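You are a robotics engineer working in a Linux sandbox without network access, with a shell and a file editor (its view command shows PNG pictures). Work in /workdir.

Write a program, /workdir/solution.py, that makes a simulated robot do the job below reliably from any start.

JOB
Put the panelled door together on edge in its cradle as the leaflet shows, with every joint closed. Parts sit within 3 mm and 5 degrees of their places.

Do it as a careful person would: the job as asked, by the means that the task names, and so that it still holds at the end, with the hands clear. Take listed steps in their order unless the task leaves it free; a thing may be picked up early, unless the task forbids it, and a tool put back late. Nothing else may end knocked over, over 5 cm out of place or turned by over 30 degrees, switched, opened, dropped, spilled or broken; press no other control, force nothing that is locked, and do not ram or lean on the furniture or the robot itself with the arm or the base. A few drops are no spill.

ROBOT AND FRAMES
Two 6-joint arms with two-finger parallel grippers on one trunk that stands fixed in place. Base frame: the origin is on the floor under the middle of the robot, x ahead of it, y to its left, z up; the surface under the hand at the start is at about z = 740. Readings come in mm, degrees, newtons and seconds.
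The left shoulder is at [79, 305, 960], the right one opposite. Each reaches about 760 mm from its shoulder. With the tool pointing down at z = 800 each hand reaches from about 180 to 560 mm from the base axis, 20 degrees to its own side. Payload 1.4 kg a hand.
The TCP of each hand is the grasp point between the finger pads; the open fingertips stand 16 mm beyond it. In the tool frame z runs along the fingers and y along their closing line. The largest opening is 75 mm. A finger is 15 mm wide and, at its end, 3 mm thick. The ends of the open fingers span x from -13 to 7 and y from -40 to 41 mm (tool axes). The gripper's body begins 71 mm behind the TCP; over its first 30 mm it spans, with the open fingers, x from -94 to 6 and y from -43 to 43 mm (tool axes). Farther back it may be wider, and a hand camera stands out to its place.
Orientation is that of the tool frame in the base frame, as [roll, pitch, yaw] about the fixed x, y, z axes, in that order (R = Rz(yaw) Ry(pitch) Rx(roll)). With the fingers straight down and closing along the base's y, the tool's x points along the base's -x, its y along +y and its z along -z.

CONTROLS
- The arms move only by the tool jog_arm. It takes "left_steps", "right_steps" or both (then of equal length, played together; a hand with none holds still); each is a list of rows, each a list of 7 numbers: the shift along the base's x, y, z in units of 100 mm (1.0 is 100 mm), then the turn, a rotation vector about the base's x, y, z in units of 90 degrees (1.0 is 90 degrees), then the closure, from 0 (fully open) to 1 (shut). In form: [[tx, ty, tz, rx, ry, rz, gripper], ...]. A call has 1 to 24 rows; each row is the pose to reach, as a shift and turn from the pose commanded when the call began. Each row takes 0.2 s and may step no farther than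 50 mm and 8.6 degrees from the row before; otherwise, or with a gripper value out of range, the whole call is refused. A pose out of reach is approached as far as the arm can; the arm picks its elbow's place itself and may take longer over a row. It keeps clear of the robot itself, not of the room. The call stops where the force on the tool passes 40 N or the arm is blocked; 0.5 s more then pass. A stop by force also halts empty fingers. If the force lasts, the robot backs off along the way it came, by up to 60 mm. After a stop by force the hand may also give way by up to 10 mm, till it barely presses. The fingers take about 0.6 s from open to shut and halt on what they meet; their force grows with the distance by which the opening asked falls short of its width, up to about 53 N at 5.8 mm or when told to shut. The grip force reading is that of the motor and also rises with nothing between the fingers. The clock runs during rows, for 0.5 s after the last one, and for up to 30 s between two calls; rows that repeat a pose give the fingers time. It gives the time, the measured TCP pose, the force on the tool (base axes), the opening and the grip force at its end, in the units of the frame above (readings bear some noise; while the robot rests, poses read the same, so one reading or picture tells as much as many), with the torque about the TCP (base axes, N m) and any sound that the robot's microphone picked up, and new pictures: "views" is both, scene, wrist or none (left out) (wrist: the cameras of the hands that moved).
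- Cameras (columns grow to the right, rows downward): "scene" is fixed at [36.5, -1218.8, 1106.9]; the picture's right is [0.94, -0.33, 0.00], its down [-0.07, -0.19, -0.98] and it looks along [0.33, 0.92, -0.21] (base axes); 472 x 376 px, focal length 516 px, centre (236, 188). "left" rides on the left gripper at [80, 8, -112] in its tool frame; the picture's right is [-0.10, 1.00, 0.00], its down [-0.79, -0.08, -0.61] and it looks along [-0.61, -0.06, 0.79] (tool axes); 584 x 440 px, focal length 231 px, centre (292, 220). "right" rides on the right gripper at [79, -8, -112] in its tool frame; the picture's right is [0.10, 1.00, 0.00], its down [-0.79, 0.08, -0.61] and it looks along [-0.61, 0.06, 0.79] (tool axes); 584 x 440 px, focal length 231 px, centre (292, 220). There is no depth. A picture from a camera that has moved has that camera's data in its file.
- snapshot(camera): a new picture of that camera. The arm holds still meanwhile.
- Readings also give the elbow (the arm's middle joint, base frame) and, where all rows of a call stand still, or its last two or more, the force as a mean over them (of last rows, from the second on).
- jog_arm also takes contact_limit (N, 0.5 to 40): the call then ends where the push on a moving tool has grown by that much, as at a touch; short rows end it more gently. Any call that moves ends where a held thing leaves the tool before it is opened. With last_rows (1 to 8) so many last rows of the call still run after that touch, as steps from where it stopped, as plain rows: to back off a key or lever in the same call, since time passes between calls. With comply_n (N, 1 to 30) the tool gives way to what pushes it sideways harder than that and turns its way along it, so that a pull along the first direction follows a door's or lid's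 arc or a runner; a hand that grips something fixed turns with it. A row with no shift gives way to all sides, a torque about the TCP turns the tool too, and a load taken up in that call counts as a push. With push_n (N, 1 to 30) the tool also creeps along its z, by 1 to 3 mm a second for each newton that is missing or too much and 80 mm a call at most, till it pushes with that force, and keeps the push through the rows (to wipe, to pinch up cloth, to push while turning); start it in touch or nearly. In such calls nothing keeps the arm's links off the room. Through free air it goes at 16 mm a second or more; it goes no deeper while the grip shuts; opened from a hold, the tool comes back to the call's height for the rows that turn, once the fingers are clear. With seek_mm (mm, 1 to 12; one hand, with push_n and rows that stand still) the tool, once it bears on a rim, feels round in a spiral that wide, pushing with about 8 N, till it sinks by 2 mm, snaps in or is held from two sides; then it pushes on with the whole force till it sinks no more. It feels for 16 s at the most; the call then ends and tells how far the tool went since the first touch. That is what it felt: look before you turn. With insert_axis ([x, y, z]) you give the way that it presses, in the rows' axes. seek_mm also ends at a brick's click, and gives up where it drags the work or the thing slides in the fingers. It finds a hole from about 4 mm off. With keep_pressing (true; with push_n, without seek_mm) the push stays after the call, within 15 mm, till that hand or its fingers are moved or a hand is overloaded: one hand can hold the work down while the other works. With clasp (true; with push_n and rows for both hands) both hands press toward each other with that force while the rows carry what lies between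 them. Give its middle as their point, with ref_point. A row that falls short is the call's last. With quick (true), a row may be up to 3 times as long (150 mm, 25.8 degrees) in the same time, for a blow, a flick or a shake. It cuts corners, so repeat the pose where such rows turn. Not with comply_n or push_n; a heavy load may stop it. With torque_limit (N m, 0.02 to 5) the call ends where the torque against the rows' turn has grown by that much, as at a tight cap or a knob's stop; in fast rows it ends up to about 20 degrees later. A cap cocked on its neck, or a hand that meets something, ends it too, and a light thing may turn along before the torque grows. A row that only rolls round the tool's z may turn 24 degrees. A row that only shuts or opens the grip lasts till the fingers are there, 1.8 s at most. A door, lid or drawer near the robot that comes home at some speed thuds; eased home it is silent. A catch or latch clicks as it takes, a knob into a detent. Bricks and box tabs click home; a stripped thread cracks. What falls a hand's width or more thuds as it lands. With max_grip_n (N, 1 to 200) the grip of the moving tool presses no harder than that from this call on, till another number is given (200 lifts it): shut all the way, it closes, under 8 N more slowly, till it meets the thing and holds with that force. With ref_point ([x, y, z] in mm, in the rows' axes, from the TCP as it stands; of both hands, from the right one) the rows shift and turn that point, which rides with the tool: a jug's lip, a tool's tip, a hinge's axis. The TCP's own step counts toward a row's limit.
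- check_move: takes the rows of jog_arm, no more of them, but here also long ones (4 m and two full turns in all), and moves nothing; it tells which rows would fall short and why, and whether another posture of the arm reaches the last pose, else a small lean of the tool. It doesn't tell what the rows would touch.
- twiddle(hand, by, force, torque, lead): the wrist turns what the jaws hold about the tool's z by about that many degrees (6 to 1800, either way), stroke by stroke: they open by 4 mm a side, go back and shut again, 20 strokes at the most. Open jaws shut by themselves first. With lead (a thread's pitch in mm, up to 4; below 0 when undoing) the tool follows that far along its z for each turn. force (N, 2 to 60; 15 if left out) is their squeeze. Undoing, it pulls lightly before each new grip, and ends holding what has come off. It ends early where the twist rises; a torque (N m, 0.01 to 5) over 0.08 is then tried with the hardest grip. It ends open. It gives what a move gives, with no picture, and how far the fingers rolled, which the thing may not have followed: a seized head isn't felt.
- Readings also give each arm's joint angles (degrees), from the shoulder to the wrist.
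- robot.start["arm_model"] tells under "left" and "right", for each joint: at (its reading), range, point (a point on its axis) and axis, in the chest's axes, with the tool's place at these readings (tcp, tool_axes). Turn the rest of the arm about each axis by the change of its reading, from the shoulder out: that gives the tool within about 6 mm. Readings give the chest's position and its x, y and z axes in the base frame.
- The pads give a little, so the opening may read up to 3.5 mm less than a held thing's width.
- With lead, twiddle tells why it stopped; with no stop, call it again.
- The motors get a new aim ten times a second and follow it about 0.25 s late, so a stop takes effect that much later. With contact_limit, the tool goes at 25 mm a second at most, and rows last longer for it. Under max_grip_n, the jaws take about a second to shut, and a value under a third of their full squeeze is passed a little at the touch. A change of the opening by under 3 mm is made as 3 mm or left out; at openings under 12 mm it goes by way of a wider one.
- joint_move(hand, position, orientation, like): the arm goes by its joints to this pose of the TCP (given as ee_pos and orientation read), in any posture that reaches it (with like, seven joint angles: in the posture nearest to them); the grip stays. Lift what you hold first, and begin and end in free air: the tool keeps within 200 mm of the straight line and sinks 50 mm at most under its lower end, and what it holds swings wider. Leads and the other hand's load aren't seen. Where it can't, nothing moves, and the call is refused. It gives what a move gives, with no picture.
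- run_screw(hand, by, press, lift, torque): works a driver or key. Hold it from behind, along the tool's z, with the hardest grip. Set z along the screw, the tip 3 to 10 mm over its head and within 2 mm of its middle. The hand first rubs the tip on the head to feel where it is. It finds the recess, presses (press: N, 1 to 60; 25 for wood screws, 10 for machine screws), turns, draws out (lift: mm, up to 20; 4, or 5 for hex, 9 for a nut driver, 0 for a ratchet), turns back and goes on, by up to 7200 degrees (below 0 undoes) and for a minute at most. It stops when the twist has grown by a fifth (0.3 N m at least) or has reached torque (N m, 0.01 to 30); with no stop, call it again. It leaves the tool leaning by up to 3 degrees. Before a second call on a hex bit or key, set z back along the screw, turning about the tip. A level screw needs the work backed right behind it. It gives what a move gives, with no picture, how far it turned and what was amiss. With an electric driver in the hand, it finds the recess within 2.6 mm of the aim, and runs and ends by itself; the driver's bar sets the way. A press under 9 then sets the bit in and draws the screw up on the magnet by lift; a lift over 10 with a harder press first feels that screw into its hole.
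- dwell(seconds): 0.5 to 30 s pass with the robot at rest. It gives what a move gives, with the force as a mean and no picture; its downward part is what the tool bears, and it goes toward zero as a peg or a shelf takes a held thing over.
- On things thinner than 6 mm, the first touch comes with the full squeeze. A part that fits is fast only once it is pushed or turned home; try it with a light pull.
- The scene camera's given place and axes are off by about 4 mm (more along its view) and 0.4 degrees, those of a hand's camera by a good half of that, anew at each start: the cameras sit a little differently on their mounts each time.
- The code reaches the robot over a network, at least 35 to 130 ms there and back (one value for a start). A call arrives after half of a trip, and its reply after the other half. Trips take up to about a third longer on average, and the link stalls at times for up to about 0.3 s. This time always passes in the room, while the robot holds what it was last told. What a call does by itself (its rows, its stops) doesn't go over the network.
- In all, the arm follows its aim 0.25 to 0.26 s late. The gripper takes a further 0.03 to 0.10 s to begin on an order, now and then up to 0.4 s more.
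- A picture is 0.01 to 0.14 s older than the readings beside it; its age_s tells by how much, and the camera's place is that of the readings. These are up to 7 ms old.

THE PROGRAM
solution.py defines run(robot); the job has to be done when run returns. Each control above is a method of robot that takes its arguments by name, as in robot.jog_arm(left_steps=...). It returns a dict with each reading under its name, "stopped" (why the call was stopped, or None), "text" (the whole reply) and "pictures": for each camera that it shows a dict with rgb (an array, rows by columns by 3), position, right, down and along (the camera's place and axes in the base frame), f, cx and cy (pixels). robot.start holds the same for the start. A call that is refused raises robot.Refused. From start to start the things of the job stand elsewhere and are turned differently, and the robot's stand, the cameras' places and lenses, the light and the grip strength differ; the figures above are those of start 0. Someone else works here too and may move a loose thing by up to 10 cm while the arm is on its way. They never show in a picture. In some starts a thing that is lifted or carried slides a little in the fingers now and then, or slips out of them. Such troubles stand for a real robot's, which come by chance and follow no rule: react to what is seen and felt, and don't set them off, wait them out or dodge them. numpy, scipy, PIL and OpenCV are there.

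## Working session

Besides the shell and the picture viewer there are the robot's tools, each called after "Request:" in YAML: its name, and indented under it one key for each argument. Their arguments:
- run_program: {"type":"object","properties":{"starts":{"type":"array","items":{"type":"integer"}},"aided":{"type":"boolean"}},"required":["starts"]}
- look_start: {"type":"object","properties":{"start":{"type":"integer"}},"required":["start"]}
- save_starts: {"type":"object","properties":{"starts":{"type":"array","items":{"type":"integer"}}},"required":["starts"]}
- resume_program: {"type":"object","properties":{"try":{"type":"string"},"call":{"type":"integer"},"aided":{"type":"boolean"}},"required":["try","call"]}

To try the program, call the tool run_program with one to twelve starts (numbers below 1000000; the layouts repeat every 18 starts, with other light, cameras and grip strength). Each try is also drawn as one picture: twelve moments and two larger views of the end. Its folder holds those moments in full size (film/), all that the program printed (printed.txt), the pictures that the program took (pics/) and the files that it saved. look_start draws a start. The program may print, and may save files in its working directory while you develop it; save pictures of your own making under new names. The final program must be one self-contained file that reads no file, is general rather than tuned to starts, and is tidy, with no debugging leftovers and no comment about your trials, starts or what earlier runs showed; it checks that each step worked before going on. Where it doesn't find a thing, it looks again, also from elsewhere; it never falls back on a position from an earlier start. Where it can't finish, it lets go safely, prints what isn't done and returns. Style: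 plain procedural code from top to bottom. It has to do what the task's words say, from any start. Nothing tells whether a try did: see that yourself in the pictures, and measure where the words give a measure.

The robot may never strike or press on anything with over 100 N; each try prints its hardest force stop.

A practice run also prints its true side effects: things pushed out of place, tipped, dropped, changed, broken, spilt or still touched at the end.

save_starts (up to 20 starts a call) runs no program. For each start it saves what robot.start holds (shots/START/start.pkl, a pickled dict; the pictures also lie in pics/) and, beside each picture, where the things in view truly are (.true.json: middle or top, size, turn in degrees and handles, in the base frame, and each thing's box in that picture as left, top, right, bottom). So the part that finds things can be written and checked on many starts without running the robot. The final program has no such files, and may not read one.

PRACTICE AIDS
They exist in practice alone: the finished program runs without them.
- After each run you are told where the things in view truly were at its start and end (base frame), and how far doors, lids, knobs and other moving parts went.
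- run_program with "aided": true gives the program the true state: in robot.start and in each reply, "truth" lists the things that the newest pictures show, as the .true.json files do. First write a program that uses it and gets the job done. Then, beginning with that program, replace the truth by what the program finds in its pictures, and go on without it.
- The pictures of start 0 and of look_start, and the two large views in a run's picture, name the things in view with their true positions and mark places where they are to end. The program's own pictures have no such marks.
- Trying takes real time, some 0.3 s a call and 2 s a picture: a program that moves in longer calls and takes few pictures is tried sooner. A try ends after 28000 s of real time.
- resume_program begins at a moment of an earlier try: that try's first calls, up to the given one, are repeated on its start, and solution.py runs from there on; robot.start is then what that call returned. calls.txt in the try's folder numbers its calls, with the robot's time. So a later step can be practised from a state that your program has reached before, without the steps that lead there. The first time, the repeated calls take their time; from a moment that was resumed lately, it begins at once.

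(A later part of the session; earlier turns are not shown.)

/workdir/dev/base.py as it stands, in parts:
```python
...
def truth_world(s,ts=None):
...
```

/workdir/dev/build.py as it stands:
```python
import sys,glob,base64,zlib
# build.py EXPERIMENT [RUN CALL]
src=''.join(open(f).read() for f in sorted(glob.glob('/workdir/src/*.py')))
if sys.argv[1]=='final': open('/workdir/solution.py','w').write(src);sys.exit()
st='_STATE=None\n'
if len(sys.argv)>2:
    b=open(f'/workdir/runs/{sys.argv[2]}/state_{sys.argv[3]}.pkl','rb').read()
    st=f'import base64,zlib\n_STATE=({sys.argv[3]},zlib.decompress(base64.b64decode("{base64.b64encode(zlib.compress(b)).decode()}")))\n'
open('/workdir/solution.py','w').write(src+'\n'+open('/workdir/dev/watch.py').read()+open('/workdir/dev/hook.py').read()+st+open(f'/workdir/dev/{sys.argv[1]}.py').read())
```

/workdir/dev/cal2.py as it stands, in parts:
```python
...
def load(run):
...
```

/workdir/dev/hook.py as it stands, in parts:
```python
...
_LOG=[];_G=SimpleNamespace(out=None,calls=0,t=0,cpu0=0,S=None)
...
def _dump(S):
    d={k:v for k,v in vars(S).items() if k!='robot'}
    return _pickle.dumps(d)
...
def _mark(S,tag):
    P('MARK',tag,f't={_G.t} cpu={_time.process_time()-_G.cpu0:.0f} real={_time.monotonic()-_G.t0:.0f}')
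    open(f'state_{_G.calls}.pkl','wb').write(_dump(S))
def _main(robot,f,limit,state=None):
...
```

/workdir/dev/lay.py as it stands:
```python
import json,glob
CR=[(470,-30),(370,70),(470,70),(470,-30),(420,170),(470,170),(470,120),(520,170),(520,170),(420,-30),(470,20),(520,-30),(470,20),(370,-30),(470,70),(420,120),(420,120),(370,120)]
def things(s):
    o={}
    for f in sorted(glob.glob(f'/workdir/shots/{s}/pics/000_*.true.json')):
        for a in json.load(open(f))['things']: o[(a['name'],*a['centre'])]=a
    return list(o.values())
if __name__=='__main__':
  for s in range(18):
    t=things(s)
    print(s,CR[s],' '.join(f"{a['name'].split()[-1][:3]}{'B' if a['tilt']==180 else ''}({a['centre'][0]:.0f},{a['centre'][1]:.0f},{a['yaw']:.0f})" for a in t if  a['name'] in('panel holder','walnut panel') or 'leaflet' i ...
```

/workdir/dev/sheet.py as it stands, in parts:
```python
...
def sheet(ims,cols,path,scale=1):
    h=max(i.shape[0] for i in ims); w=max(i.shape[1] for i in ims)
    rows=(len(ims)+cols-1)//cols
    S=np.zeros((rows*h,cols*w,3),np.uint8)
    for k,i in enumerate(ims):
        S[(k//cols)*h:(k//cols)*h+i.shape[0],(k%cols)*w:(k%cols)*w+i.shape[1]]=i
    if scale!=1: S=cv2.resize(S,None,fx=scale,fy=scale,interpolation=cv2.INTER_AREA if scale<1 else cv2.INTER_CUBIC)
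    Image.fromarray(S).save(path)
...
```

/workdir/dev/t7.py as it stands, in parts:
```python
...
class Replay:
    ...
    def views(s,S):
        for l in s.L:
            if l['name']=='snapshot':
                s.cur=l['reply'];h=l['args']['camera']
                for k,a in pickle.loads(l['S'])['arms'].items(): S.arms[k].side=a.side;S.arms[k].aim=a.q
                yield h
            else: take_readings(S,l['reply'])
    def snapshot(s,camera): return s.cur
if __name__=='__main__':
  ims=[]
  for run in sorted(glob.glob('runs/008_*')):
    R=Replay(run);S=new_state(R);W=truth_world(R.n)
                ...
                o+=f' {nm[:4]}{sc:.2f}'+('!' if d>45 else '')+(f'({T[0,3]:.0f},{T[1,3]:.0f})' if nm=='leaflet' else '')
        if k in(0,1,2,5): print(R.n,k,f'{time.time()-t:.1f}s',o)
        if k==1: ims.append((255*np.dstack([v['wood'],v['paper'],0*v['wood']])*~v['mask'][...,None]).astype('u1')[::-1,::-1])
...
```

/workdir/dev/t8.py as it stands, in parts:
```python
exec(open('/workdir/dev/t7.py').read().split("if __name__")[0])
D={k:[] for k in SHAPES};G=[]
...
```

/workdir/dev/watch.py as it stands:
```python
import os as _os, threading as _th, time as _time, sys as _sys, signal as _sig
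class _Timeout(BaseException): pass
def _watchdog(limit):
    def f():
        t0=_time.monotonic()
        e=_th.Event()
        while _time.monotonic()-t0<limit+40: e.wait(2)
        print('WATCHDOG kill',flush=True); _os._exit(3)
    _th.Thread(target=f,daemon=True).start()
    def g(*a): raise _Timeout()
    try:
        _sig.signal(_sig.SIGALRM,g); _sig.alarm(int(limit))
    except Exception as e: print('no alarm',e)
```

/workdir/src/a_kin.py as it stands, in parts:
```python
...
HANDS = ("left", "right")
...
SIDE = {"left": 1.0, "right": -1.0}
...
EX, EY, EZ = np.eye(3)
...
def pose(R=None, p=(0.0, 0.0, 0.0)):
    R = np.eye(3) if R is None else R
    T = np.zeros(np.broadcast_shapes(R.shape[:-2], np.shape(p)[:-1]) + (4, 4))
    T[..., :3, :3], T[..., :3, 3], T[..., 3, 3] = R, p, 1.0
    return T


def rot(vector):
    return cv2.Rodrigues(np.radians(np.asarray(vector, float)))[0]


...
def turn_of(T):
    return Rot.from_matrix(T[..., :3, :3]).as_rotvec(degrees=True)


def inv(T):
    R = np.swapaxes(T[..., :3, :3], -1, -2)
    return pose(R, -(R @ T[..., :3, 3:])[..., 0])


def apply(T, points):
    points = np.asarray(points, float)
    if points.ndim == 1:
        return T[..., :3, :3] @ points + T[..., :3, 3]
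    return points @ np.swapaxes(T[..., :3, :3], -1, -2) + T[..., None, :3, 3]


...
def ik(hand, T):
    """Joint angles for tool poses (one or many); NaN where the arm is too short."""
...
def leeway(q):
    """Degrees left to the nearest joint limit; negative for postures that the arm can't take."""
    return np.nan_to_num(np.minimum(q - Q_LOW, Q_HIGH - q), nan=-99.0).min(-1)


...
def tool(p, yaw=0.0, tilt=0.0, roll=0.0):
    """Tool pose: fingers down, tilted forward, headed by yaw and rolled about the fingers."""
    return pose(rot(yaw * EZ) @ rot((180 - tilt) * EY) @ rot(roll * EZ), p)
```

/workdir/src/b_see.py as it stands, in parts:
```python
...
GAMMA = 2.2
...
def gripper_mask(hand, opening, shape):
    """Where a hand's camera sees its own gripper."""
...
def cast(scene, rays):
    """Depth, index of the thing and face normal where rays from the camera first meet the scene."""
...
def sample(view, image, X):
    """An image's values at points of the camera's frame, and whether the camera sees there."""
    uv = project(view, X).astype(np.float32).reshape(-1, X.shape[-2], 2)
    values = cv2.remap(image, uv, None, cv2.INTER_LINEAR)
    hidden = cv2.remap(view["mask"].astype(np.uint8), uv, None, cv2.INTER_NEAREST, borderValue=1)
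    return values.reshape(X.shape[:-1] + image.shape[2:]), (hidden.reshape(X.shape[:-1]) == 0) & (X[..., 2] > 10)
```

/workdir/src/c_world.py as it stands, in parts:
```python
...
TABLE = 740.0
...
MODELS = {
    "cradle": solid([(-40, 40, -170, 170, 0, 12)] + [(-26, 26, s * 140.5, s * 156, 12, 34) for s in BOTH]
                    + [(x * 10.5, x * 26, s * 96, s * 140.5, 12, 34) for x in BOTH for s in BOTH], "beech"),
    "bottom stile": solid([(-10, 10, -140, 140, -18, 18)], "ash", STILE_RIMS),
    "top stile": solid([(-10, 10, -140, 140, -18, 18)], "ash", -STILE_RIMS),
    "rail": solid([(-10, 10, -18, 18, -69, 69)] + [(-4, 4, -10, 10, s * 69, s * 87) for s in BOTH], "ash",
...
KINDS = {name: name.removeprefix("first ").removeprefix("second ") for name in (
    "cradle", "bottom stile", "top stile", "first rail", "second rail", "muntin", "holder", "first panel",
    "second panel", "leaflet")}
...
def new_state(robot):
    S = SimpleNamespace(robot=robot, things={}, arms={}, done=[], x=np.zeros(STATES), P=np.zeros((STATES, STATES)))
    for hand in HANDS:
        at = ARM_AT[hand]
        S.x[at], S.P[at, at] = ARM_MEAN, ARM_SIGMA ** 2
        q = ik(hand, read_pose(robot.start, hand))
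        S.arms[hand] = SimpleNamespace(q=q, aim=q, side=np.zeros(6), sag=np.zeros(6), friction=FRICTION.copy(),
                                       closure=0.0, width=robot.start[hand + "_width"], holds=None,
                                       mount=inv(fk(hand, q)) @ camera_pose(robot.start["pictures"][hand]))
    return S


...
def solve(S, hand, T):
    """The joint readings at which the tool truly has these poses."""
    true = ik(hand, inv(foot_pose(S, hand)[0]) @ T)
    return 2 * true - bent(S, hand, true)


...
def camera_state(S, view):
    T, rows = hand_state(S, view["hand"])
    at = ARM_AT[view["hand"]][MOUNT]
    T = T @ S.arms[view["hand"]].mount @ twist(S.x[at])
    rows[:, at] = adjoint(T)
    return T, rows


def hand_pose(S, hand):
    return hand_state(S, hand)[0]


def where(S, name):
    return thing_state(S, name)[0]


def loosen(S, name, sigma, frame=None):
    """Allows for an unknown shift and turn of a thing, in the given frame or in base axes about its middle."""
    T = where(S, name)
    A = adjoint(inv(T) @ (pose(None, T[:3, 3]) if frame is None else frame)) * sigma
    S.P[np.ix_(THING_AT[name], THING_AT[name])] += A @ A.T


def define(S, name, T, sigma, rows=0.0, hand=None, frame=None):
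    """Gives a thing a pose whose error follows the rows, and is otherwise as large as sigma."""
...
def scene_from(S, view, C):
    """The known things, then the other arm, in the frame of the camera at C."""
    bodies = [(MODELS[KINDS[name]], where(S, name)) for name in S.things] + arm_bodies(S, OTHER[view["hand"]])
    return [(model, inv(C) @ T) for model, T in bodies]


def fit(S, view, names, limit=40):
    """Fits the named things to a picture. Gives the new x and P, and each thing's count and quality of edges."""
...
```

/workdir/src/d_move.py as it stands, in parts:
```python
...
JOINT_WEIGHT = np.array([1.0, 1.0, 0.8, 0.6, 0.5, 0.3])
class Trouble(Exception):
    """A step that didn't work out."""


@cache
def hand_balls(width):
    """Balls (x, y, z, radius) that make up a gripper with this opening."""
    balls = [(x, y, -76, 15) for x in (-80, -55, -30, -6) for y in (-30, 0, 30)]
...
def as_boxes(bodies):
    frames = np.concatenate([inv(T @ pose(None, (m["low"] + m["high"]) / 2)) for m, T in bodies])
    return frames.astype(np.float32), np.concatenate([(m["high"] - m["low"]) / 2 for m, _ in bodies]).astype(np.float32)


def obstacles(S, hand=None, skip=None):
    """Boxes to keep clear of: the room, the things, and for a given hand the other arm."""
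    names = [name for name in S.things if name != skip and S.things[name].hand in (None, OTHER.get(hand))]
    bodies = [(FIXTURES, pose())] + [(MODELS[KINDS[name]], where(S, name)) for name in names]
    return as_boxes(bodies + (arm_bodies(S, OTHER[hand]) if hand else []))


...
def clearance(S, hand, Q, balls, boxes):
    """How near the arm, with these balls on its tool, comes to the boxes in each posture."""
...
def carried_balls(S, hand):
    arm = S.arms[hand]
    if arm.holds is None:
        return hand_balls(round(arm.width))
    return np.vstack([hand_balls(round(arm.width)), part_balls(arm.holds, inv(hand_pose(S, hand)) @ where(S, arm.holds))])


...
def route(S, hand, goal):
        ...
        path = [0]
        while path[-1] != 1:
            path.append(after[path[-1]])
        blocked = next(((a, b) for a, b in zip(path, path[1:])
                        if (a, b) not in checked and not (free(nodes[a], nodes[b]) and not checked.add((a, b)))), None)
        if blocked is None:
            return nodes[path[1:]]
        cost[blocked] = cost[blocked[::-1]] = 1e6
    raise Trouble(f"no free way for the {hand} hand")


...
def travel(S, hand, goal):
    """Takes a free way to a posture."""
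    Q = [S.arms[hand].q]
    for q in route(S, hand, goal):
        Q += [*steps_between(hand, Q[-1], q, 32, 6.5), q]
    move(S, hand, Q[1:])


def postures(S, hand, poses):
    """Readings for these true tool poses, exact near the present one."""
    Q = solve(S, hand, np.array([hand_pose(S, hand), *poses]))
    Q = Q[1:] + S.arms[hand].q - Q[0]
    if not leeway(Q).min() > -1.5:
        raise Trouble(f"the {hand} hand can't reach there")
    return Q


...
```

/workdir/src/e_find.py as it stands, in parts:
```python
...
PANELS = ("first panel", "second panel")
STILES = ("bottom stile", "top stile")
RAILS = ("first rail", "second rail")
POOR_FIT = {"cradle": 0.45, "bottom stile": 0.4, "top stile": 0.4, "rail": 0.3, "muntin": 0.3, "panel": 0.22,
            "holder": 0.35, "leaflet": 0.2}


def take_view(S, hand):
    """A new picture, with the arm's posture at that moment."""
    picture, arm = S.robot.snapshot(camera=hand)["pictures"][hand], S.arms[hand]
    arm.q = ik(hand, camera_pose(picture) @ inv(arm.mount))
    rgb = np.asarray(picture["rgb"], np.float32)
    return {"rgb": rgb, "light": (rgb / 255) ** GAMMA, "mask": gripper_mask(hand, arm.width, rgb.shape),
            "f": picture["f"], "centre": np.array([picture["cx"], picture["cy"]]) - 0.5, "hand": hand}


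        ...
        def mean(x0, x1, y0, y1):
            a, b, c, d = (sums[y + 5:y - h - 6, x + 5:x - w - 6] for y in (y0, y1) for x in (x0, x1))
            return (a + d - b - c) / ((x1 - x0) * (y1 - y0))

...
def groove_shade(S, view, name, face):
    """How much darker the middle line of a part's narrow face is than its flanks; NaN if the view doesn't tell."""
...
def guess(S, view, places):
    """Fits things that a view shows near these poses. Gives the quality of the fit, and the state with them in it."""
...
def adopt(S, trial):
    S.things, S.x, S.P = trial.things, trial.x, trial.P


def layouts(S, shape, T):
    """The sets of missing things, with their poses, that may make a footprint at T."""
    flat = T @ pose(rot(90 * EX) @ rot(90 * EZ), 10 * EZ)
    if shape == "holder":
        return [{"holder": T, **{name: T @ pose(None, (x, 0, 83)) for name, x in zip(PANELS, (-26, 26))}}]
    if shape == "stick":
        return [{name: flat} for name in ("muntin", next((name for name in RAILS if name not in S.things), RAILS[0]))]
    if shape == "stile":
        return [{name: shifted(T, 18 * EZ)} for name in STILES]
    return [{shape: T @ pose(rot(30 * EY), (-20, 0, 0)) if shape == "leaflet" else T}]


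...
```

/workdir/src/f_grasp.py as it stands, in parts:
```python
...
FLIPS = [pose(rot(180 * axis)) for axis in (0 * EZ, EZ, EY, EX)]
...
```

```bash
cd /workdir; python3 - <<'E'
p='src/e_find.py';s=open(p).read()
s=s[:s.index('def layouts')]
s=s.replace('''POOR_FIT = {"cradle": 0.45, "bottom stile": 0.4, "top stile": 0.4, "rail": 0.3, "muntin": 0.3, "panel": 0.22,
            "holder": 0.35, "leaflet": 0.2}
''','''STICKS = RAILS + ("muntin",)
POOR_FIT = {"cradle": 0.4, "bottom stile": 0.36, "top stile": 0.36, "rail": 0.28, "muntin": 0.28, "panel": 0.2,
            "holder": 0.3, "leaflet": 0.15}
SHAPES = {  # stuff, height, width, length, yaws, least score, least quality, the things that have this footprint
    "cradle": ("wood", 12, 80, 340, range(-24, 25, 4), 0.45, 0.56, ("cradle",)),
    "stile": ("wood", 35, 20, 280, range(0, 180, 3), 0.55, 0.58, STILES),
    "holder": ("wood", 24, 96, 130, range(-90, 90, 6), 0.6, 0.42, ("holder",)),
    "stick": ("wood", 19, 34, 172, range(0, 180, 5), 0.68, 0.42, STICKS),
    "leaflet": ("paper", 40, 40, 420, range(-28, 29, 4), 0.45, 0.4, ("leaflet",)),
}
SURVEY = ((330, 330, 0, 10), (330, 330, 0, 32), (350, 130, -10, 45), (340, 130, -10, 12))
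''')
s+='''def layouts(shape, name, T):
    """Poses of the things that make a footprint at T."""
    if shape == "holder":
        return {name: T, **{panel: T @ pose(None, (x, 0, 83)) for panel, x in zip(PANELS, (-26, 26))}}
    return {name: T @ {"cradle": pose(), "stile": pose(None, 18 * EZ), "leaflet": pose(rot(30 * EY), -20 * EX),
                       "stick": pose(rot(90 * EX) @ rot(90 * EZ), 10 * EZ)}[shape]}


def discover(S, view):
    """Searches a picture for the things that are missing."""
    for shape, (stuff, height, width, length, yaws, least_score, least_quality, names) in SHAPES.items():
        if all(name in S.things for name in names):
            continue
        for score, T in rectangles(footprints(S, view, stuff, height), width, length, yaws, shape in ("holder", "leaflet")):
            missing = {KINDS[name]: name for name in names[::-1] if name not in S.things}
            found = [(*guess(S, view, layouts(shape, name, T)), name) for name in missing.values() if score > least_score]
            if shape == "stile":
                found = [(quality, trial, name) for quality, trial, name in found
                         if (groove_shade(trial, view, name, EZ) - 0.25) * (1 if name == "bottom stile" else -1) > 0]
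            quality, trial, _ = max(found, key=lambda f: f[0], default=(0, None, None))
            if quality > least_quality:
                adopt(S, trial)


def look(S, hand):
    """Takes a picture and fits the known things to it. The view tells how well each was seen, and which were not."""
    view = take_view(S, hand)
    for name, thing in S.things.items():
        if thing.hand:
            loosen(S, name, (0.4, 0.05, 0.4, 0.15, 0.5, 0.15), hand_pose(S, thing.hand))
        else:
            loosen(S, name, (0.15, 0.15, 0.03, 0.02, 0.02, 0.05))
    view["seen"], view["lost"] = {}, []
    for _ in range(3 * bool(S.things)):
        x, P, seen = fit(S, view, [name for name in S.things if name not in view["lost"]])
        lost = [name for name, (count, quality) in seen.items() if count > 14 and quality < POOR_FIT[KINDS[name]]]
        view["lost"] += lost
        if not lost:
            S.x, S.P, view["seen"] = x, P, seen
        if not lost or len(view["lost"]) == len(S.things):
            break
    return view


def park(S, hand):
    travel(S, hand, solve(S, hand, tool((260, SIDE[hand] * 340, 1020), 0, 15)))


def survey(S):
    """Looks over the table with both hands till all things are found."""
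    for hand in HANDS:
        park(S, hand)
    for shift in (0, 70, -50):
        for hand in HANDS:
            for x, y, yaw, tilt in SURVEY:
                T = tool((x + shift / 2, SIDE[hand] * (y + shift), 1015), SIDE[hand] * (yaw + shift / 4), tilt + abs(shift) / 8)
                travel(S, hand, solve(S, hand, T))
                discover(S, look(S, hand))
            park(S, hand)
        if all(name in S.things for name in KINDS if name != "leaflet" or shift == 0):
            return
    raise Trouble("I can't find the " + ", the ".join(name for name in KINDS if name not in S.things))


def viewpoints(S, hand, points, near, far, face=None, avoid=()):
    """Postures from which the hand's camera sees these points, best first, with their costs."""
    arm, rng, n = S.arms[hand], np.random.default_rng(S.looks), 5000
    S.looks += 1
    R = Rot.from_euler("ZYZ", rng.uniform((-130, 75, -100), (130, 180, 100), (n, 3)), degrees=True).as_matrix()
    ray = np.c_[rng.uniform((-0.7, -0.75), (0.7, -0.2), (n, 2)), np.ones(n)]
    distance, centre = rng.uniform(near, far, n), points.mean(0)
    T = pose(R, centre - (R @ apply(arm.mount, ray * (distance / np.linalg.norm(ray, axis=1))[:, None])[..., None])[..., 0])
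    Q = solve(S, hand, T)
    good = (leeway(Q) > 7) & (T[:, 2, 3] > TABLE + 50)
    if not good.any():
        return []
    Q, C, distance = Q[good], T[good] @ arm.mount, distance[good]
    view = {**arm.lens, "mask": gripper_mask(hand, arm.width, arm.lens["shape"])}
    X = apply(inv(C), points)
    seen = sample(view, np.zeros(view["mask"].shape, np.float32), X)[1] & (np.abs(X[..., :2]).max(-1) < X[..., 2])
    toward = (C[:, :3, 3] - centre) / distance[:, None]
    cost = distance / 70 + np.linalg.norm((Q - arm.q) * JOINT_WEIGHT, axis=1) / 70
    if face is not None:
        cost += 6 * (1 - toward @ face)
    boxes, balls, found = obstacles(S, hand, extra=avoid), carried_balls(S, hand), []
    order = np.argsort(cost + 8 * (1 - seen.mean(1)))[:300]
    room = np.concatenate([clearance(S, hand, Q[some], balls, boxes) for some in np.array_split(order, len(order) // 30 + 1)])
    for k in order[room > 30][:30]:
        clear = cast(scene_from(S, view, C[k]), X[k] / X[k, :, 2:])[0] > X[k, :, 2] - 4
        found.append((cost[k] + 8 * (1 - np.mean(seen[k] & clear)), hand, Q[k]))
    return sorted(found, key=lambda f: f[0])


def go_look(S, hands, points, near, far, face=None, avoid=()):
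    """Looks at the points with the hand that sees them best."""
    options = sorted((option for hand in hands for option in viewpoints(S, hand, points, near, far, face, avoid)),
                     key=lambda option: option[0])
    for _, hand, q in options[:4]:
        try:
            travel(S, hand, q)
        except NoWay:
            continue
        return look(S, hand)
    raise NoWay("there is no place to look from")


def corners(S, name):
    model = MODELS[KINDS[name]]
    return apply(where(S, name), np.stack(np.meshgrid(*zip(model["low"][0], model["high"][0])), -1).reshape(-1, 3))


def inspect(S, name):
    """Looks at a stick from the side. Gives how well it fits as muntin and as rail, and its pose as a rail."""
    for attempt in range(4):
        T = where(S, name)
        side = -T[:3, 1] * np.sign(T[1, 1]) * (-1) ** attempt * np.sign(T[1, 3] + 300)
        view = go_look(S, HANDS, corners(S, name), 150, 260, (EZ * 0.9 - side) / np.hypot(0.9, 1))
        T, things = where(S, name), S.things
        S.things = {other: thing for other, thing in things.items() if other != name}
        if (camera_state(S, view)[0][:3, 3] - T[:3, 3]) @ T[:3, 1] < 0:
            T = T @ FLIPS[1]
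        as_muntin, _ = guess(stand_in(S, "muntin"), view, {"muntin": T})
        S.things = things
'''
open(p,'w').write(s)
E
```

```text
(no output)
```

```bash
cd /workdir; python3 - <<'E'
p='src/e_find.py';s=open(p).read()
s=s[:s.index('def inspect')]
s+='''def inspect(S, name):
    """Looks at a lying stick from the side. Tells how much better a muntin fits it than a rail, and its pose as a rail."""
    for _ in range(4):
        side = where(S, name)[:3, 1]
        view = go_look(S, HANDS, corners(S, name), 150, 260, 0.7 * np.array([EZ + side, EZ - side]))
        T = where(S, name)
        if (camera_state(S, view)[0][:3, 3] - T[:3, 3]) @ T[:3, 1] > 0:
            T = T @ FLIPS[1]
        bare = SimpleNamespace(**{**vars(S), "things": {n: thing for n, thing in S.things.items() if n not in STICKS}})
        (as_muntin, _), (as_rail, trial) = (guess(bare, view, {n: T}) for n in ("muntin", RAILS[0]))
        shade = groove_shade(trial, view, RAILS[0], -EY)
        if max(as_muntin, as_rail) > 0.4 and np.isfinite(shade):
            return as_muntin - as_rail + min(shade, 0.2), where(trial, RAILS[0]) @ FLIPS[int(shade < 0.2)]
    raise Trouble(f"I can't make out the {name}")


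def sort_sticks(S):
    """Tells the muntin from the rails, and finds the rails' grooves."""
    found = sorted((inspect(S, name) for name in STICKS), key=lambda f: f[0])
    for name, (_, T) in zip(STICKS, found):
        define(S, name, T, (2, 2, 0.2, 0.1, 0.1, 1))
'''
s=s.replace('''        cost += 6 * (1 - toward @ face)''','''        cost += 8 * (1 - (toward @ faces.T).max(1))''').replace("face=None, avoid","faces=None, avoid").replace("if face is not None","if faces is not None").replace("far, face, avoid","far, faces, avoid")
s=s.replace('''    return {"rgb": rgb, "light": (rgb / 255) ** GAMMA, "mask": gripper_mask(hand, arm.width, rgb.shape),
            "f": picture["f"], "centre": np.array([picture["cx"], picture["cy"]]) - 0.5, "hand": hand}
''','''    return {**blank_view(S, hand), "rgb": rgb, "light": (rgb / 255) ** GAMMA}
''')
s=s.replace('''def take_view''','''def blank_view(S, hand):
    picture = S.robot.start["pictures"][hand]
    return {"hand": hand, "f": picture["f"], "centre": np.array([picture["cx"], picture["cy"]]) - 0.5,
            "mask": gripper_mask(hand, S.arms[hand].width, np.shape(picture["rgb"]))}


def take_view''')
s=s.replace('''view = {**arm.lens, "mask": gripper_mask(hand, arm.width, arm.lens["shape"])}''','''view = blank_view(S, hand)''')
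open(p,'w').write(s)
p='src/d_move.py';s=open(p).read()
s=s.replace('''    """A step that didn't work out."""
''','''    """A step that didn't work out."""


class NoWay(Trouble):
    """A place that a hand can't get to."""
''')
s=s.replace('raise Trouble(f"no free way','raise NoWay(f"there is no free way').replace('''raise Trouble(f"the {hand} hand can't reach there")''','''raise NoWay(f"the {hand} hand can't reach there")''')
s=s.replace("def obstacles(S, hand=None, skip=None):","def obstacles(S, hand=None, skip=None, extra=()):").replace("return as_boxes(bodies + (arm_bodies","return as_boxes(bodies + list(extra) + (arm_bodies")
s=s.replace('''    """Takes a free way to a posture."""
''','''    """Takes a free way to a posture."""
    if leeway(goal) < 0:
        raise NoWay(f"the {hand} hand can't reach there")
''')
open(p,'w').write(s)
p='src/c_world.py';s=open(p).read()
s=s.replace("done=[], x=","done=[], looks=0, x=")
open(p,'w').write(s)
E
cat > dev/t9.py <<'E'
exec(open('/workdir/dev/t7.py').read().split("if __name__")[0])
def report(S,W):
    o=''
    for n in KINDS:
        if n not in S.things: o+=f' NO {n}';continue
        p=where(S,n)[:3,3];c=[(np.linalg.norm(p-T[:3,3]),m) for m,T in W.items() if KINDS[m]==KINDS[n]]
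        o+=f' {n[:3]}{n[-3:]}:'+(f'{min(c)[0]:.1f}' if c else f'({p[0]:.0f},{p[1]:.0f},{turn_of(where(S,n)@pose(rot(-30*EY)))[2]:.0f})')
    return o
if __name__=='__main__':
  for run in sorted(glob.glob('runs/008_*')):
    R=Replay(run);S=new_state(R);W=truth_world(R.n);t=time.time();o='';
    for k,h in enumerate(R.views(S)):
        v=look(S,h);discover(S,v);o+=f" {len(S.things)}"+''.join('!'+n for n in v['lost'])
    print(R.n,f'{time.time()-t:.1f}s',o,'\n   ',report(S,W))
E
OMP_NUM_THREADS=1 python3 dev/t9.py
```

```text
19 1.8s  4 4 4 9 10 10 10 10 
     cradle:10.6 botile:10.3 topile:11.6 firail:10.3 secail:9.8 muntin:10.1 holder:10.5 firnel:11.1 secnel:10.8 lealet:(519,79,4)
20 1.9s  3 5 9 10 10 10 10 10 
     cradle:16.5 botile:14.7 topile:15.4 firail:14.1 secail:18.5 muntin:17.6 holder:23.2 firnel:23.1 secnel:24.5 lealet:(663,51,18)
22 2.0s  3 7 7 7 9 9 9 9 
     cradle:10.0 botile:12.9 topile:15.2 firail:7.2 NO second rail muntin:7.1 holder:10.7 firnel:10.6 secnel:12.0 lealet:(582,338,-8)
25 1.9s  2 6 7 7 7 10 10 10 
     cradle:11.0 botile:12.0 topile:13.0 firail:9.8 secail:9.1 muntin:10.2 holder:9.1 firnel:8.1 secnel:9.2 lealet:(708,260,-5)
27 2.1s  2 4 4 6 10 10 10 10 
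     cradle:5.0 botile:29.8 topile:4.8 firail:5.7 secail:6.1 muntin:5.7 holder:4.9 firnel:4.0 secnel:4.6 lealet:(632,-51,6)
28 2.7s  3 3 6 6!first rail!second rail!muntin 9 9 9 9 
     cradle:27.8 botile:18.6 NO top stile firail:29.4 secail:38.7 muntin:30.9 holder:40.1 firnel:39.4 secnel:41.3 lealet:(644,199,9)
29 2.1s  3 5 6 7 10 10 10 10 
     cradle:5.1 botile:5.4 topile:5.7 firail:4.8 secail:5.0 muntin:5.5 holder:5.0 firnel:4.0 secnel:4.9 lealet:(600,18,7)
31 3.1s  2 2 6 6 6 6 6 6 
     cradle:6.0 botile:7.6 NO top stile NO first rail NO second rail NO muntin holder:3.6 firnel:3.0 secnel:4.2 lealet:(571,42,-4)
32 3.3s  1 2 2 3 5 8 8 9 
     cradle:3.2 botile:3.1 topile:3.9 firail:3.5 NO second rail muntin:3.4 holder:2.5 firnel:2.0 secnel:1.9 lealet:(619,128,9)
35 2.4s  7 8 9 9 9 9 9 9!leaflet 
     cradle:2.9 NO bottom stile topile:4.1 firail:2.1 secail:0.1 muntin:1.3 holder:2.0 firnel:3.0 secnel:2.8 lealet:(592,237,-7)
```

```bash
cd /workdir; cat >> dev/hook.py <<'E'
_look0=look
def look(S,hand):
    v=_look0(S,hand)
    P('look',hand,' '.join(f"{n[:3]}{n[-3:]}:{a}/{b:.2f}" for n,(a,b) in v['seen'].items()),'LOST '+','.join(v['lost']) if v['lost'] else '')
    _LOG[-1]['after']=_dump(S)
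    return v
_move0=move
def move(S,hand,Q):
    _move0(S,hand,Q);a=S.arms[hand]
    if getattr(_G,'verbose',1): P('move',hand,len(Q),'err',Q[-1]-a.q,'sag',a.sag)
E
cat > dev/ex5.py <<'E'
def _ex(S):
    survey(S);_mark(S,'survey')
    sort_sticks(S)
    for n in S.things: P(n,where(S,n)[:3,3],where(S,n)[:3,1])
def run(robot): _main(robot,_ex,300,_STATE)
E
python3 dev/build.py ex5; python3 - <<'E'
exec(open('/workdir/dev/base.py').read())
for shift in (0,70,-50):
  print([leeway(ik('left',tool((x + shift / 2,(y + shift), 1015),(yaw + shift / 4), tilt + abs(shift) / 8))).round() for x,y,yaw,tilt in SURVEY])
print(leeway(ik('left',tool((260, 340, 1020), 0, 15))))
E
```

```text
[np.float64(14.0), np.float64(36.0), np.float64(53.0), np.float64(14.0)]
[np.float64(23.0), np.float64(50.0), np.float64(50.0), np.float64(23.0)]
[np.float64(19.0), np.float64(39.0), np.float64(52.0), np.float64(21.0)]
14.428734473800816
```

Request:
run_program:
  starts: [22,28,31,35]

```text
start 22: the program ran to its end; ended at 93 s after 63 calls; force stops 0; side effects: none; picture: runs/009_start22/film.png
truly, at the start (base frame, mm): ash stile middle [388.0, 395.0, 758.0], turned -7.0 degrees; ash stile middle [391.0, 483.0, 758.0], turned 8.0 degrees; ash rail middle [302.0, -63.0, 750.0], turned -94.0 degrees; ash rail middle [348.0, -222.0, 750.0], turned -75.0 degrees; ash muntin middle [360.0, -124.0, 750.0], turned -93.0 degrees; walnut panel middle [516.0, -107.0, 823.0], turned -118.0 degrees; walnut panel middle [562.0, -131.0, 823.0], turned -118.0 degrees; leaflet middle [682.0, 313.0, 873.0], turned -99.0 degrees
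truly, at the end (base frame, mm): ash stile middle [388.0, 395.0, 758.0], turned -7.0 degrees; ash stile middle [391.0, 483.0, 758.0], turned 8.0 degrees; ash rail middle [302.0, -63.0, 750.0], turned -94.0 degrees; ash rail middle [348.0, -222.0, 750.0], turned -75.0 degrees; ash muntin middle [360.0, -124.0, 750.0], turned -93.0 degrees; walnut panel middle [516.0, -107.0, 823.0], turned -118.0 degrees; walnut panel middle [562.0, -131.0, 823.0], turned -118.0 degrees; panel holder middle [539.0, -119.0, 752.0], turned -118.0 degrees

start 28: the program ran to its end; ended at 46 s after 27 calls; force stops 0; side effects: none; picture: runs/009_start28/film.png
truly, at the start (base frame, mm): ash stile middle [332.0, 76.0, 758.0], turned 92.0 degrees; ash stile middle [415.0, 348.0, 758.0], turned 9.0 degrees; ash rail middle [426.0, -193.0, 750.0], turned -125.0 degrees; ash rail middle [444.0, -406.0, 750.0], turned -74.0 degrees; ash muntin middle [365.0, -300.0, 750.0], turned -88.0 degrees; walnut panel middle [560.0, -247.0, 823.0], turned -84.0 degrees; walnut panel middle [611.0, -241.0, 823.0], turned -84.0 degrees; panel holder middle [585.0, -244.0, 752.0], turned -84.0 degrees
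truly, at the end (base frame, mm): ash stile middle [332.0, 76.0, 758.0], turned 92.0 degrees; ash stile middle [415.0, 348.0, 758.0], turned 9.0 degrees; ash rail middle [426.0, -193.0, 750.0], turned -125.0 degrees; ash rail middle [486.0, -470.0, 750.0], turned -75.0 degrees; ash muntin middle [365.0, -300.0, 750.0], turned -88.0 degrees; walnut panel middle [560.0, -247.0, 823.0], turned -84.0 degrees; walnut panel middle [611.0, -241.0, 823.0], turned -84.0 degrees; panel holder middle [585.0, -244.0, 752.0], turned -84.0 degrees; model drawer middle [326.0, 645.0, 760.0], turned -87.0 degrees; model drawer middle [439.0, 645.0, 760.0], turned -90.0 degrees

start 31: the program ran to its end; ended at 83 s after 56 calls; force stops 0; side effects: none; picture: runs/009_start31/film.png
truly, at the start (base frame, mm): ash stile middle [306.0, 219.0, 758.0], turned -165.0 degrees; ash stile middle [354.0, 339.0, 758.0], turned -3.0 degrees; ash rail middle [267.0, -245.0, 750.0], turned -100.0 degrees; ash rail middle [258.0, -442.0, 750.0], turned -78.0 degrees; ash muntin middle [275.0, -330.0, 750.0], turned -90.0 degrees; walnut panel middle [425.0, -317.0, 823.0], turned -76.0 degrees; walnut panel middle [476.0, -305.0, 823.0], turned -76.0 degrees; panel holder middle [450.0, -311.0, 752.0], turned -76.0 degrees; leaflet middle [667.0, 31.0, 873.0], turned -94.0 degrees
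truly, at the end (base frame, mm): ash stile middle [306.0, 219.0, 758.0], turned -165.0 degrees; ash stile middle [354.0, 339.0, 758.0], turned -3.0 degrees; ash rail middle [267.0, -245.0, 750.0], turned -100.0 degrees; ash rail middle [258.0, -442.0, 750.0], turned -78.0 degrees; ash muntin middle [275.0, -330.0, 750.0], turned -90.0 degrees; walnut panel middle [425.0, -317.0, 823.0], turned -76.0 degrees; walnut panel middle [476.0, -305.0, 823.0], turned -76.0 degrees; panel holder middle [450.0, -311.0, 752.0], turned -76.0 degrees; model drawer middle [339.0, 595.0, 760.0], turned -90.0 degrees; model drawer middle [452.0, 596.0, 760.0], turned -93.0 degrees
EXC Trouble("I can't find the first rail, the second rail, the muntin")

start 35: the program ran to its end; ended at 86 s after 56 calls; force stops 0; side effects: none; picture: runs/009_start35/film.png
truly, at the start (base frame, mm): ash stile middle [325.0, 594.0, 758.0], turned -154.0 degrees; ash stile middle [334.0, 349.0, 758.0], turned 21.0 degrees; ash rail middle [344.0, -100.0, 750.0], turned -99.0 degrees; ash rail middle [367.0, -304.0, 750.0], turned -125.0 degrees; ash muntin middle [389.0, -184.0, 750.0], turned -78.0 degrees; walnut panel middle [532.0, -141.0, 823.0], turned -88.0 degrees; walnut panel middle [584.0, -139.0, 823.0], turned -88.0 degrees; leaflet middle [680.0, 229.0, 873.0], turned -96.0 degrees
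truly, at the end (base frame, mm): ash stile middle [325.0, 594.0, 758.0], turned -154.0 degrees; ash stile middle [334.0, 349.0, 758.0], turned 21.0 degrees; ash rail middle [344.0, -100.0, 750.0], turned -99.0 degrees; ash rail middle [367.0, -304.0, 750.0], turned -125.0 degrees; ash muntin middle [389.0, -184.0, 750.0], turned -78.0 degrees; walnut panel middle [532.0, -141.0, 823.0], turned -88.0 degrees; walnut panel middle [584.0, -139.0, 823.0], turned -88.0 degrees; panel holder middle [558.0, -140.0, 752.0], turned -88.0 degrees
EXC Trouble("I can't find the bottom stile")
```

```bash
cd /workdir; cut -c1-190 runs/009_start28/out.txt; grep look runs/009_start22/out.txt | cut -c1-170 | head -12; python3 - <<'E'
import pickle,sys
sys.path.insert(0,'dev');from sheet import *
ims=[]
for s in (31,35):
    L=pickle.load(open(f'runs/009_start{s}/log.pkl','rb'))
    ims+=[np.ascontiguousarray(p['rgb'][::-1,::-1]) for l in L for c,p in l['reply']['pictures'].items()][:8]
sheet(ims,4,'dev/s.png',.7)
E
```

```text
[1] move left 14 err [-0.02  0.25  0.26 -0.08  0.1  -0.05] sag [-0.01  0.15  0.15 -0.05  0.06 -0.03]
[2] move right 5 err [-0.16  0.64  0.21 -0.41  0.03  0.4 ] sag [-0.09  0.39  0.12 -0.24  0.02  0.24]
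[3] move left 4 err [-0.08 -0.46  0.1  -0.2  -0.16 -0.08] sag [-0.06 -0.13  0.21 -0.17 -0.03 -0.08]
[4] look left  
[5] move left 5 err [ 0.18  0.18  0.01 -0.19  0.15  0.22] sag [ 0.04 -0.02  0.22 -0.28  0.06  0.06]
[6] look left cradle:223/0.84 botile:43/0.97 topile:77/0.66 
[7] move left 9 err [-0.21 -0.39 -0.14 -0.43  0.02 -0.58] sag [-0.08 -0.25  0.14 -0.54  0.07 -0.29]
[8] look left cradle:211/0.82 topile:25/0.60 firail:122/0.48 lealet:122/0.55 
[9] move left 7 err [ 0.08  0.45 -0.57  0.53  0.13  0.3 ] sag [-0.03  0.02 -0.2  -0.22  0.15 -0.11]
[10] look left cradle:198/0.87 botile:218/0.84 topile:92/0.73 firail:77/0.49 lealet:78/0.65 
[11] move left 10 err [-0.72 -0.16  0.35  0.23 -0.46 -0.71] sag [-0.47 -0.08  0.   -0.08 -0.13 -0.54]
[12] move right 4 err [ 0.03 -0.95 -0.21 -0.8  -0.15 -0.44] sag [-0.08 -0.19 -0.   -0.73 -0.07 -0.03]
[13] look right cradle:207/0.87 botile:93/0.77 firail:77/0.84 lealet:90/0.40 muntin:123/0.85 secail:98/0.59 
[14] move right 4 err [ 0.24  0.4  -0.02  0.53  0.28  0.04] sag [ 0.07  0.05 -0.02 -0.41  0.1  -0.  ]
[15] look right cradle:177/0.84 botile:22/0.84 firail:100/0.82 lealet:96/0.43 muntin:80/0.71 secail:119/0.53 holder:40/0.92 firnel:77/0.57 secnel:17/0.70 
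[16] move right 8 err [-0.46 -0.47  0.37 -0.41 -0.29 -0.15] sag [-0.21 -0.23  0.2  -0.66 -0.08 -0.09]
[17] look right cradle:254/0.84 topile:38/0.89 firail:23/0.74 lealet:117/0.37 secail:27/0.59 holder:61/0.82 firnel:95/0.51 secnel:52/0.79 
[18] move right 7 err [ 0.17  0.17 -0.01  0.37  0.07  0.15] sag [-0.1  -0.13  0.2  -0.43 -0.03 -0.  ]
[19] look right cradle:197/0.89 botile:184/0.81 topile:78/0.86 firail:69/0.66 lealet:85/0.32 muntin:122/0.50 secail:141/0.54 holder:44/0.80 firnel:24/0.57 secnel:21/0.90 
[20] move right 10 err [-0.39  0.13 -0.56  1.86 -0.18 -0.33] sag [-0.34 -0.05 -0.14  0.47 -0.14 -0.2 ]
[20] MARK survey t=32.5 cpu=2 real=15
[21] move right 13 err [ 0.17  0.54 -0.1  -0.55  0.08  0.33] sag [-0.23  0.28 -0.2   0.14 -0.09 -0.  ]
[22] look right cradle:132/0.86 botile:106/0.70 topile:27/0.91 firail:169/0.73 lealet:69/0.63 holder:99/0.96 firnel:122/0.67 
[24] move right 27 err [ 0.09 -0.3   0.49 -0.27  0.37 -0.12] sag [-0.18  0.1   0.09 -0.02  0.13 -0.07]
[25] look right muntin:27/1.07 secail:263/0.48 
[26] move right 6 err [-0.17 -0.76 -0.06 -0.18  0.03 -0.08] sag [-0.28 -0.36  0.06 -0.13  0.15 -0.12]
[27] look right muntin:271/0.61 LOST second rail
[27] cradle [473.32  42.86 740.01] [-0.06  1.    0.  ]
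[27] bottom stile [331.88  90.66 757.98] [-0.09  1.   -0.  ]
[27] top stile [398.94 368.34 757.94] [-0.98 -0.21 -0.  ]
[27] first rail [ 471.67 -385.6   749.9 ] [-0.32  0.95 -0.  ]
[27] leaflet [647.68 191.71 740.11] [-0.15  0.99 -0.  ]
[27] muntin [ 386.99 -285.14  750.21] [ 0.09 -1.   -0.  ]
[27] second rail [ 441.43 -172.08  750.17] [ 0.52  0.85 -0.  ]
[27] holder [ 604.51 -214.5   739.8 ] [-0.16  0.99 -0.  ]
[27] first panel [ 580.6  -218.41  822.61] [-0.16  0.99 -0.  ]
[27] second panel [ 630.39 -209.98  822.83] [-0.16  0.99 -0.  ]
[27] MARK end t=46.2 cpu=3 real=21
[4] look left  
[6] look left cradle:303/0.79 topile:70/0.67 botile:117/0.67 
[8] look left cradle:82/0.71 botile:21/0.80 lealet:188/0.49 
[10] look left cradle:292/0.74 topile:41/0.57 botile:143/0.76 lealet:137/0.56 holder:29/0.75 firnel:32/0.46 
[13] look right cradle:120/0.76 lealet:90/0.20 holder:39/0.87 firnel:86/0.49 secnel:10/0.36 
[15] look right cradle:106/0.81 lealet:95/0.19 holder:53/0.86 firnel:88/0.50 secnel:66/0.56 firail:44/0.60 muntin:99/0.68 
[17] look right cradle:156/0.83 topile:1/1.05 botile:40/0.83 lealet:105/0.33 holder:68/0.89 firnel:120/0.39 secnel:80/0.51 muntin:1/1.10 
[19] look right cradle:216/0.84 topile:38/0.78 botile:98/0.81 lealet:67/0.43 holder:49/0.88 firnel:86/0.45 secnel:66/0.47 firail:112/0.62 muntin:133/0.83 
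[22] look left cradle:218/0.73 topile:96/0.72 botile:144/0.65 lealet:122/0.56 
[24] look left cradle:6/0.69 topile:52/0.62 botile:72/0.70 lealet:164/0.59 
[26] look left topile:2/0.43 botile:3/0.98 lealet:148/0.50 holder:32/0.64 firnel:103/0.29 secnel:68/0.47 
[28] look left cradle:333/0.72 topile:97/0.75 botile:154/0.77 lealet:75/0.72 holder:64/0.72 firnel:116/0.39 secnel:74/0.43 muntin:85/0.49 
```

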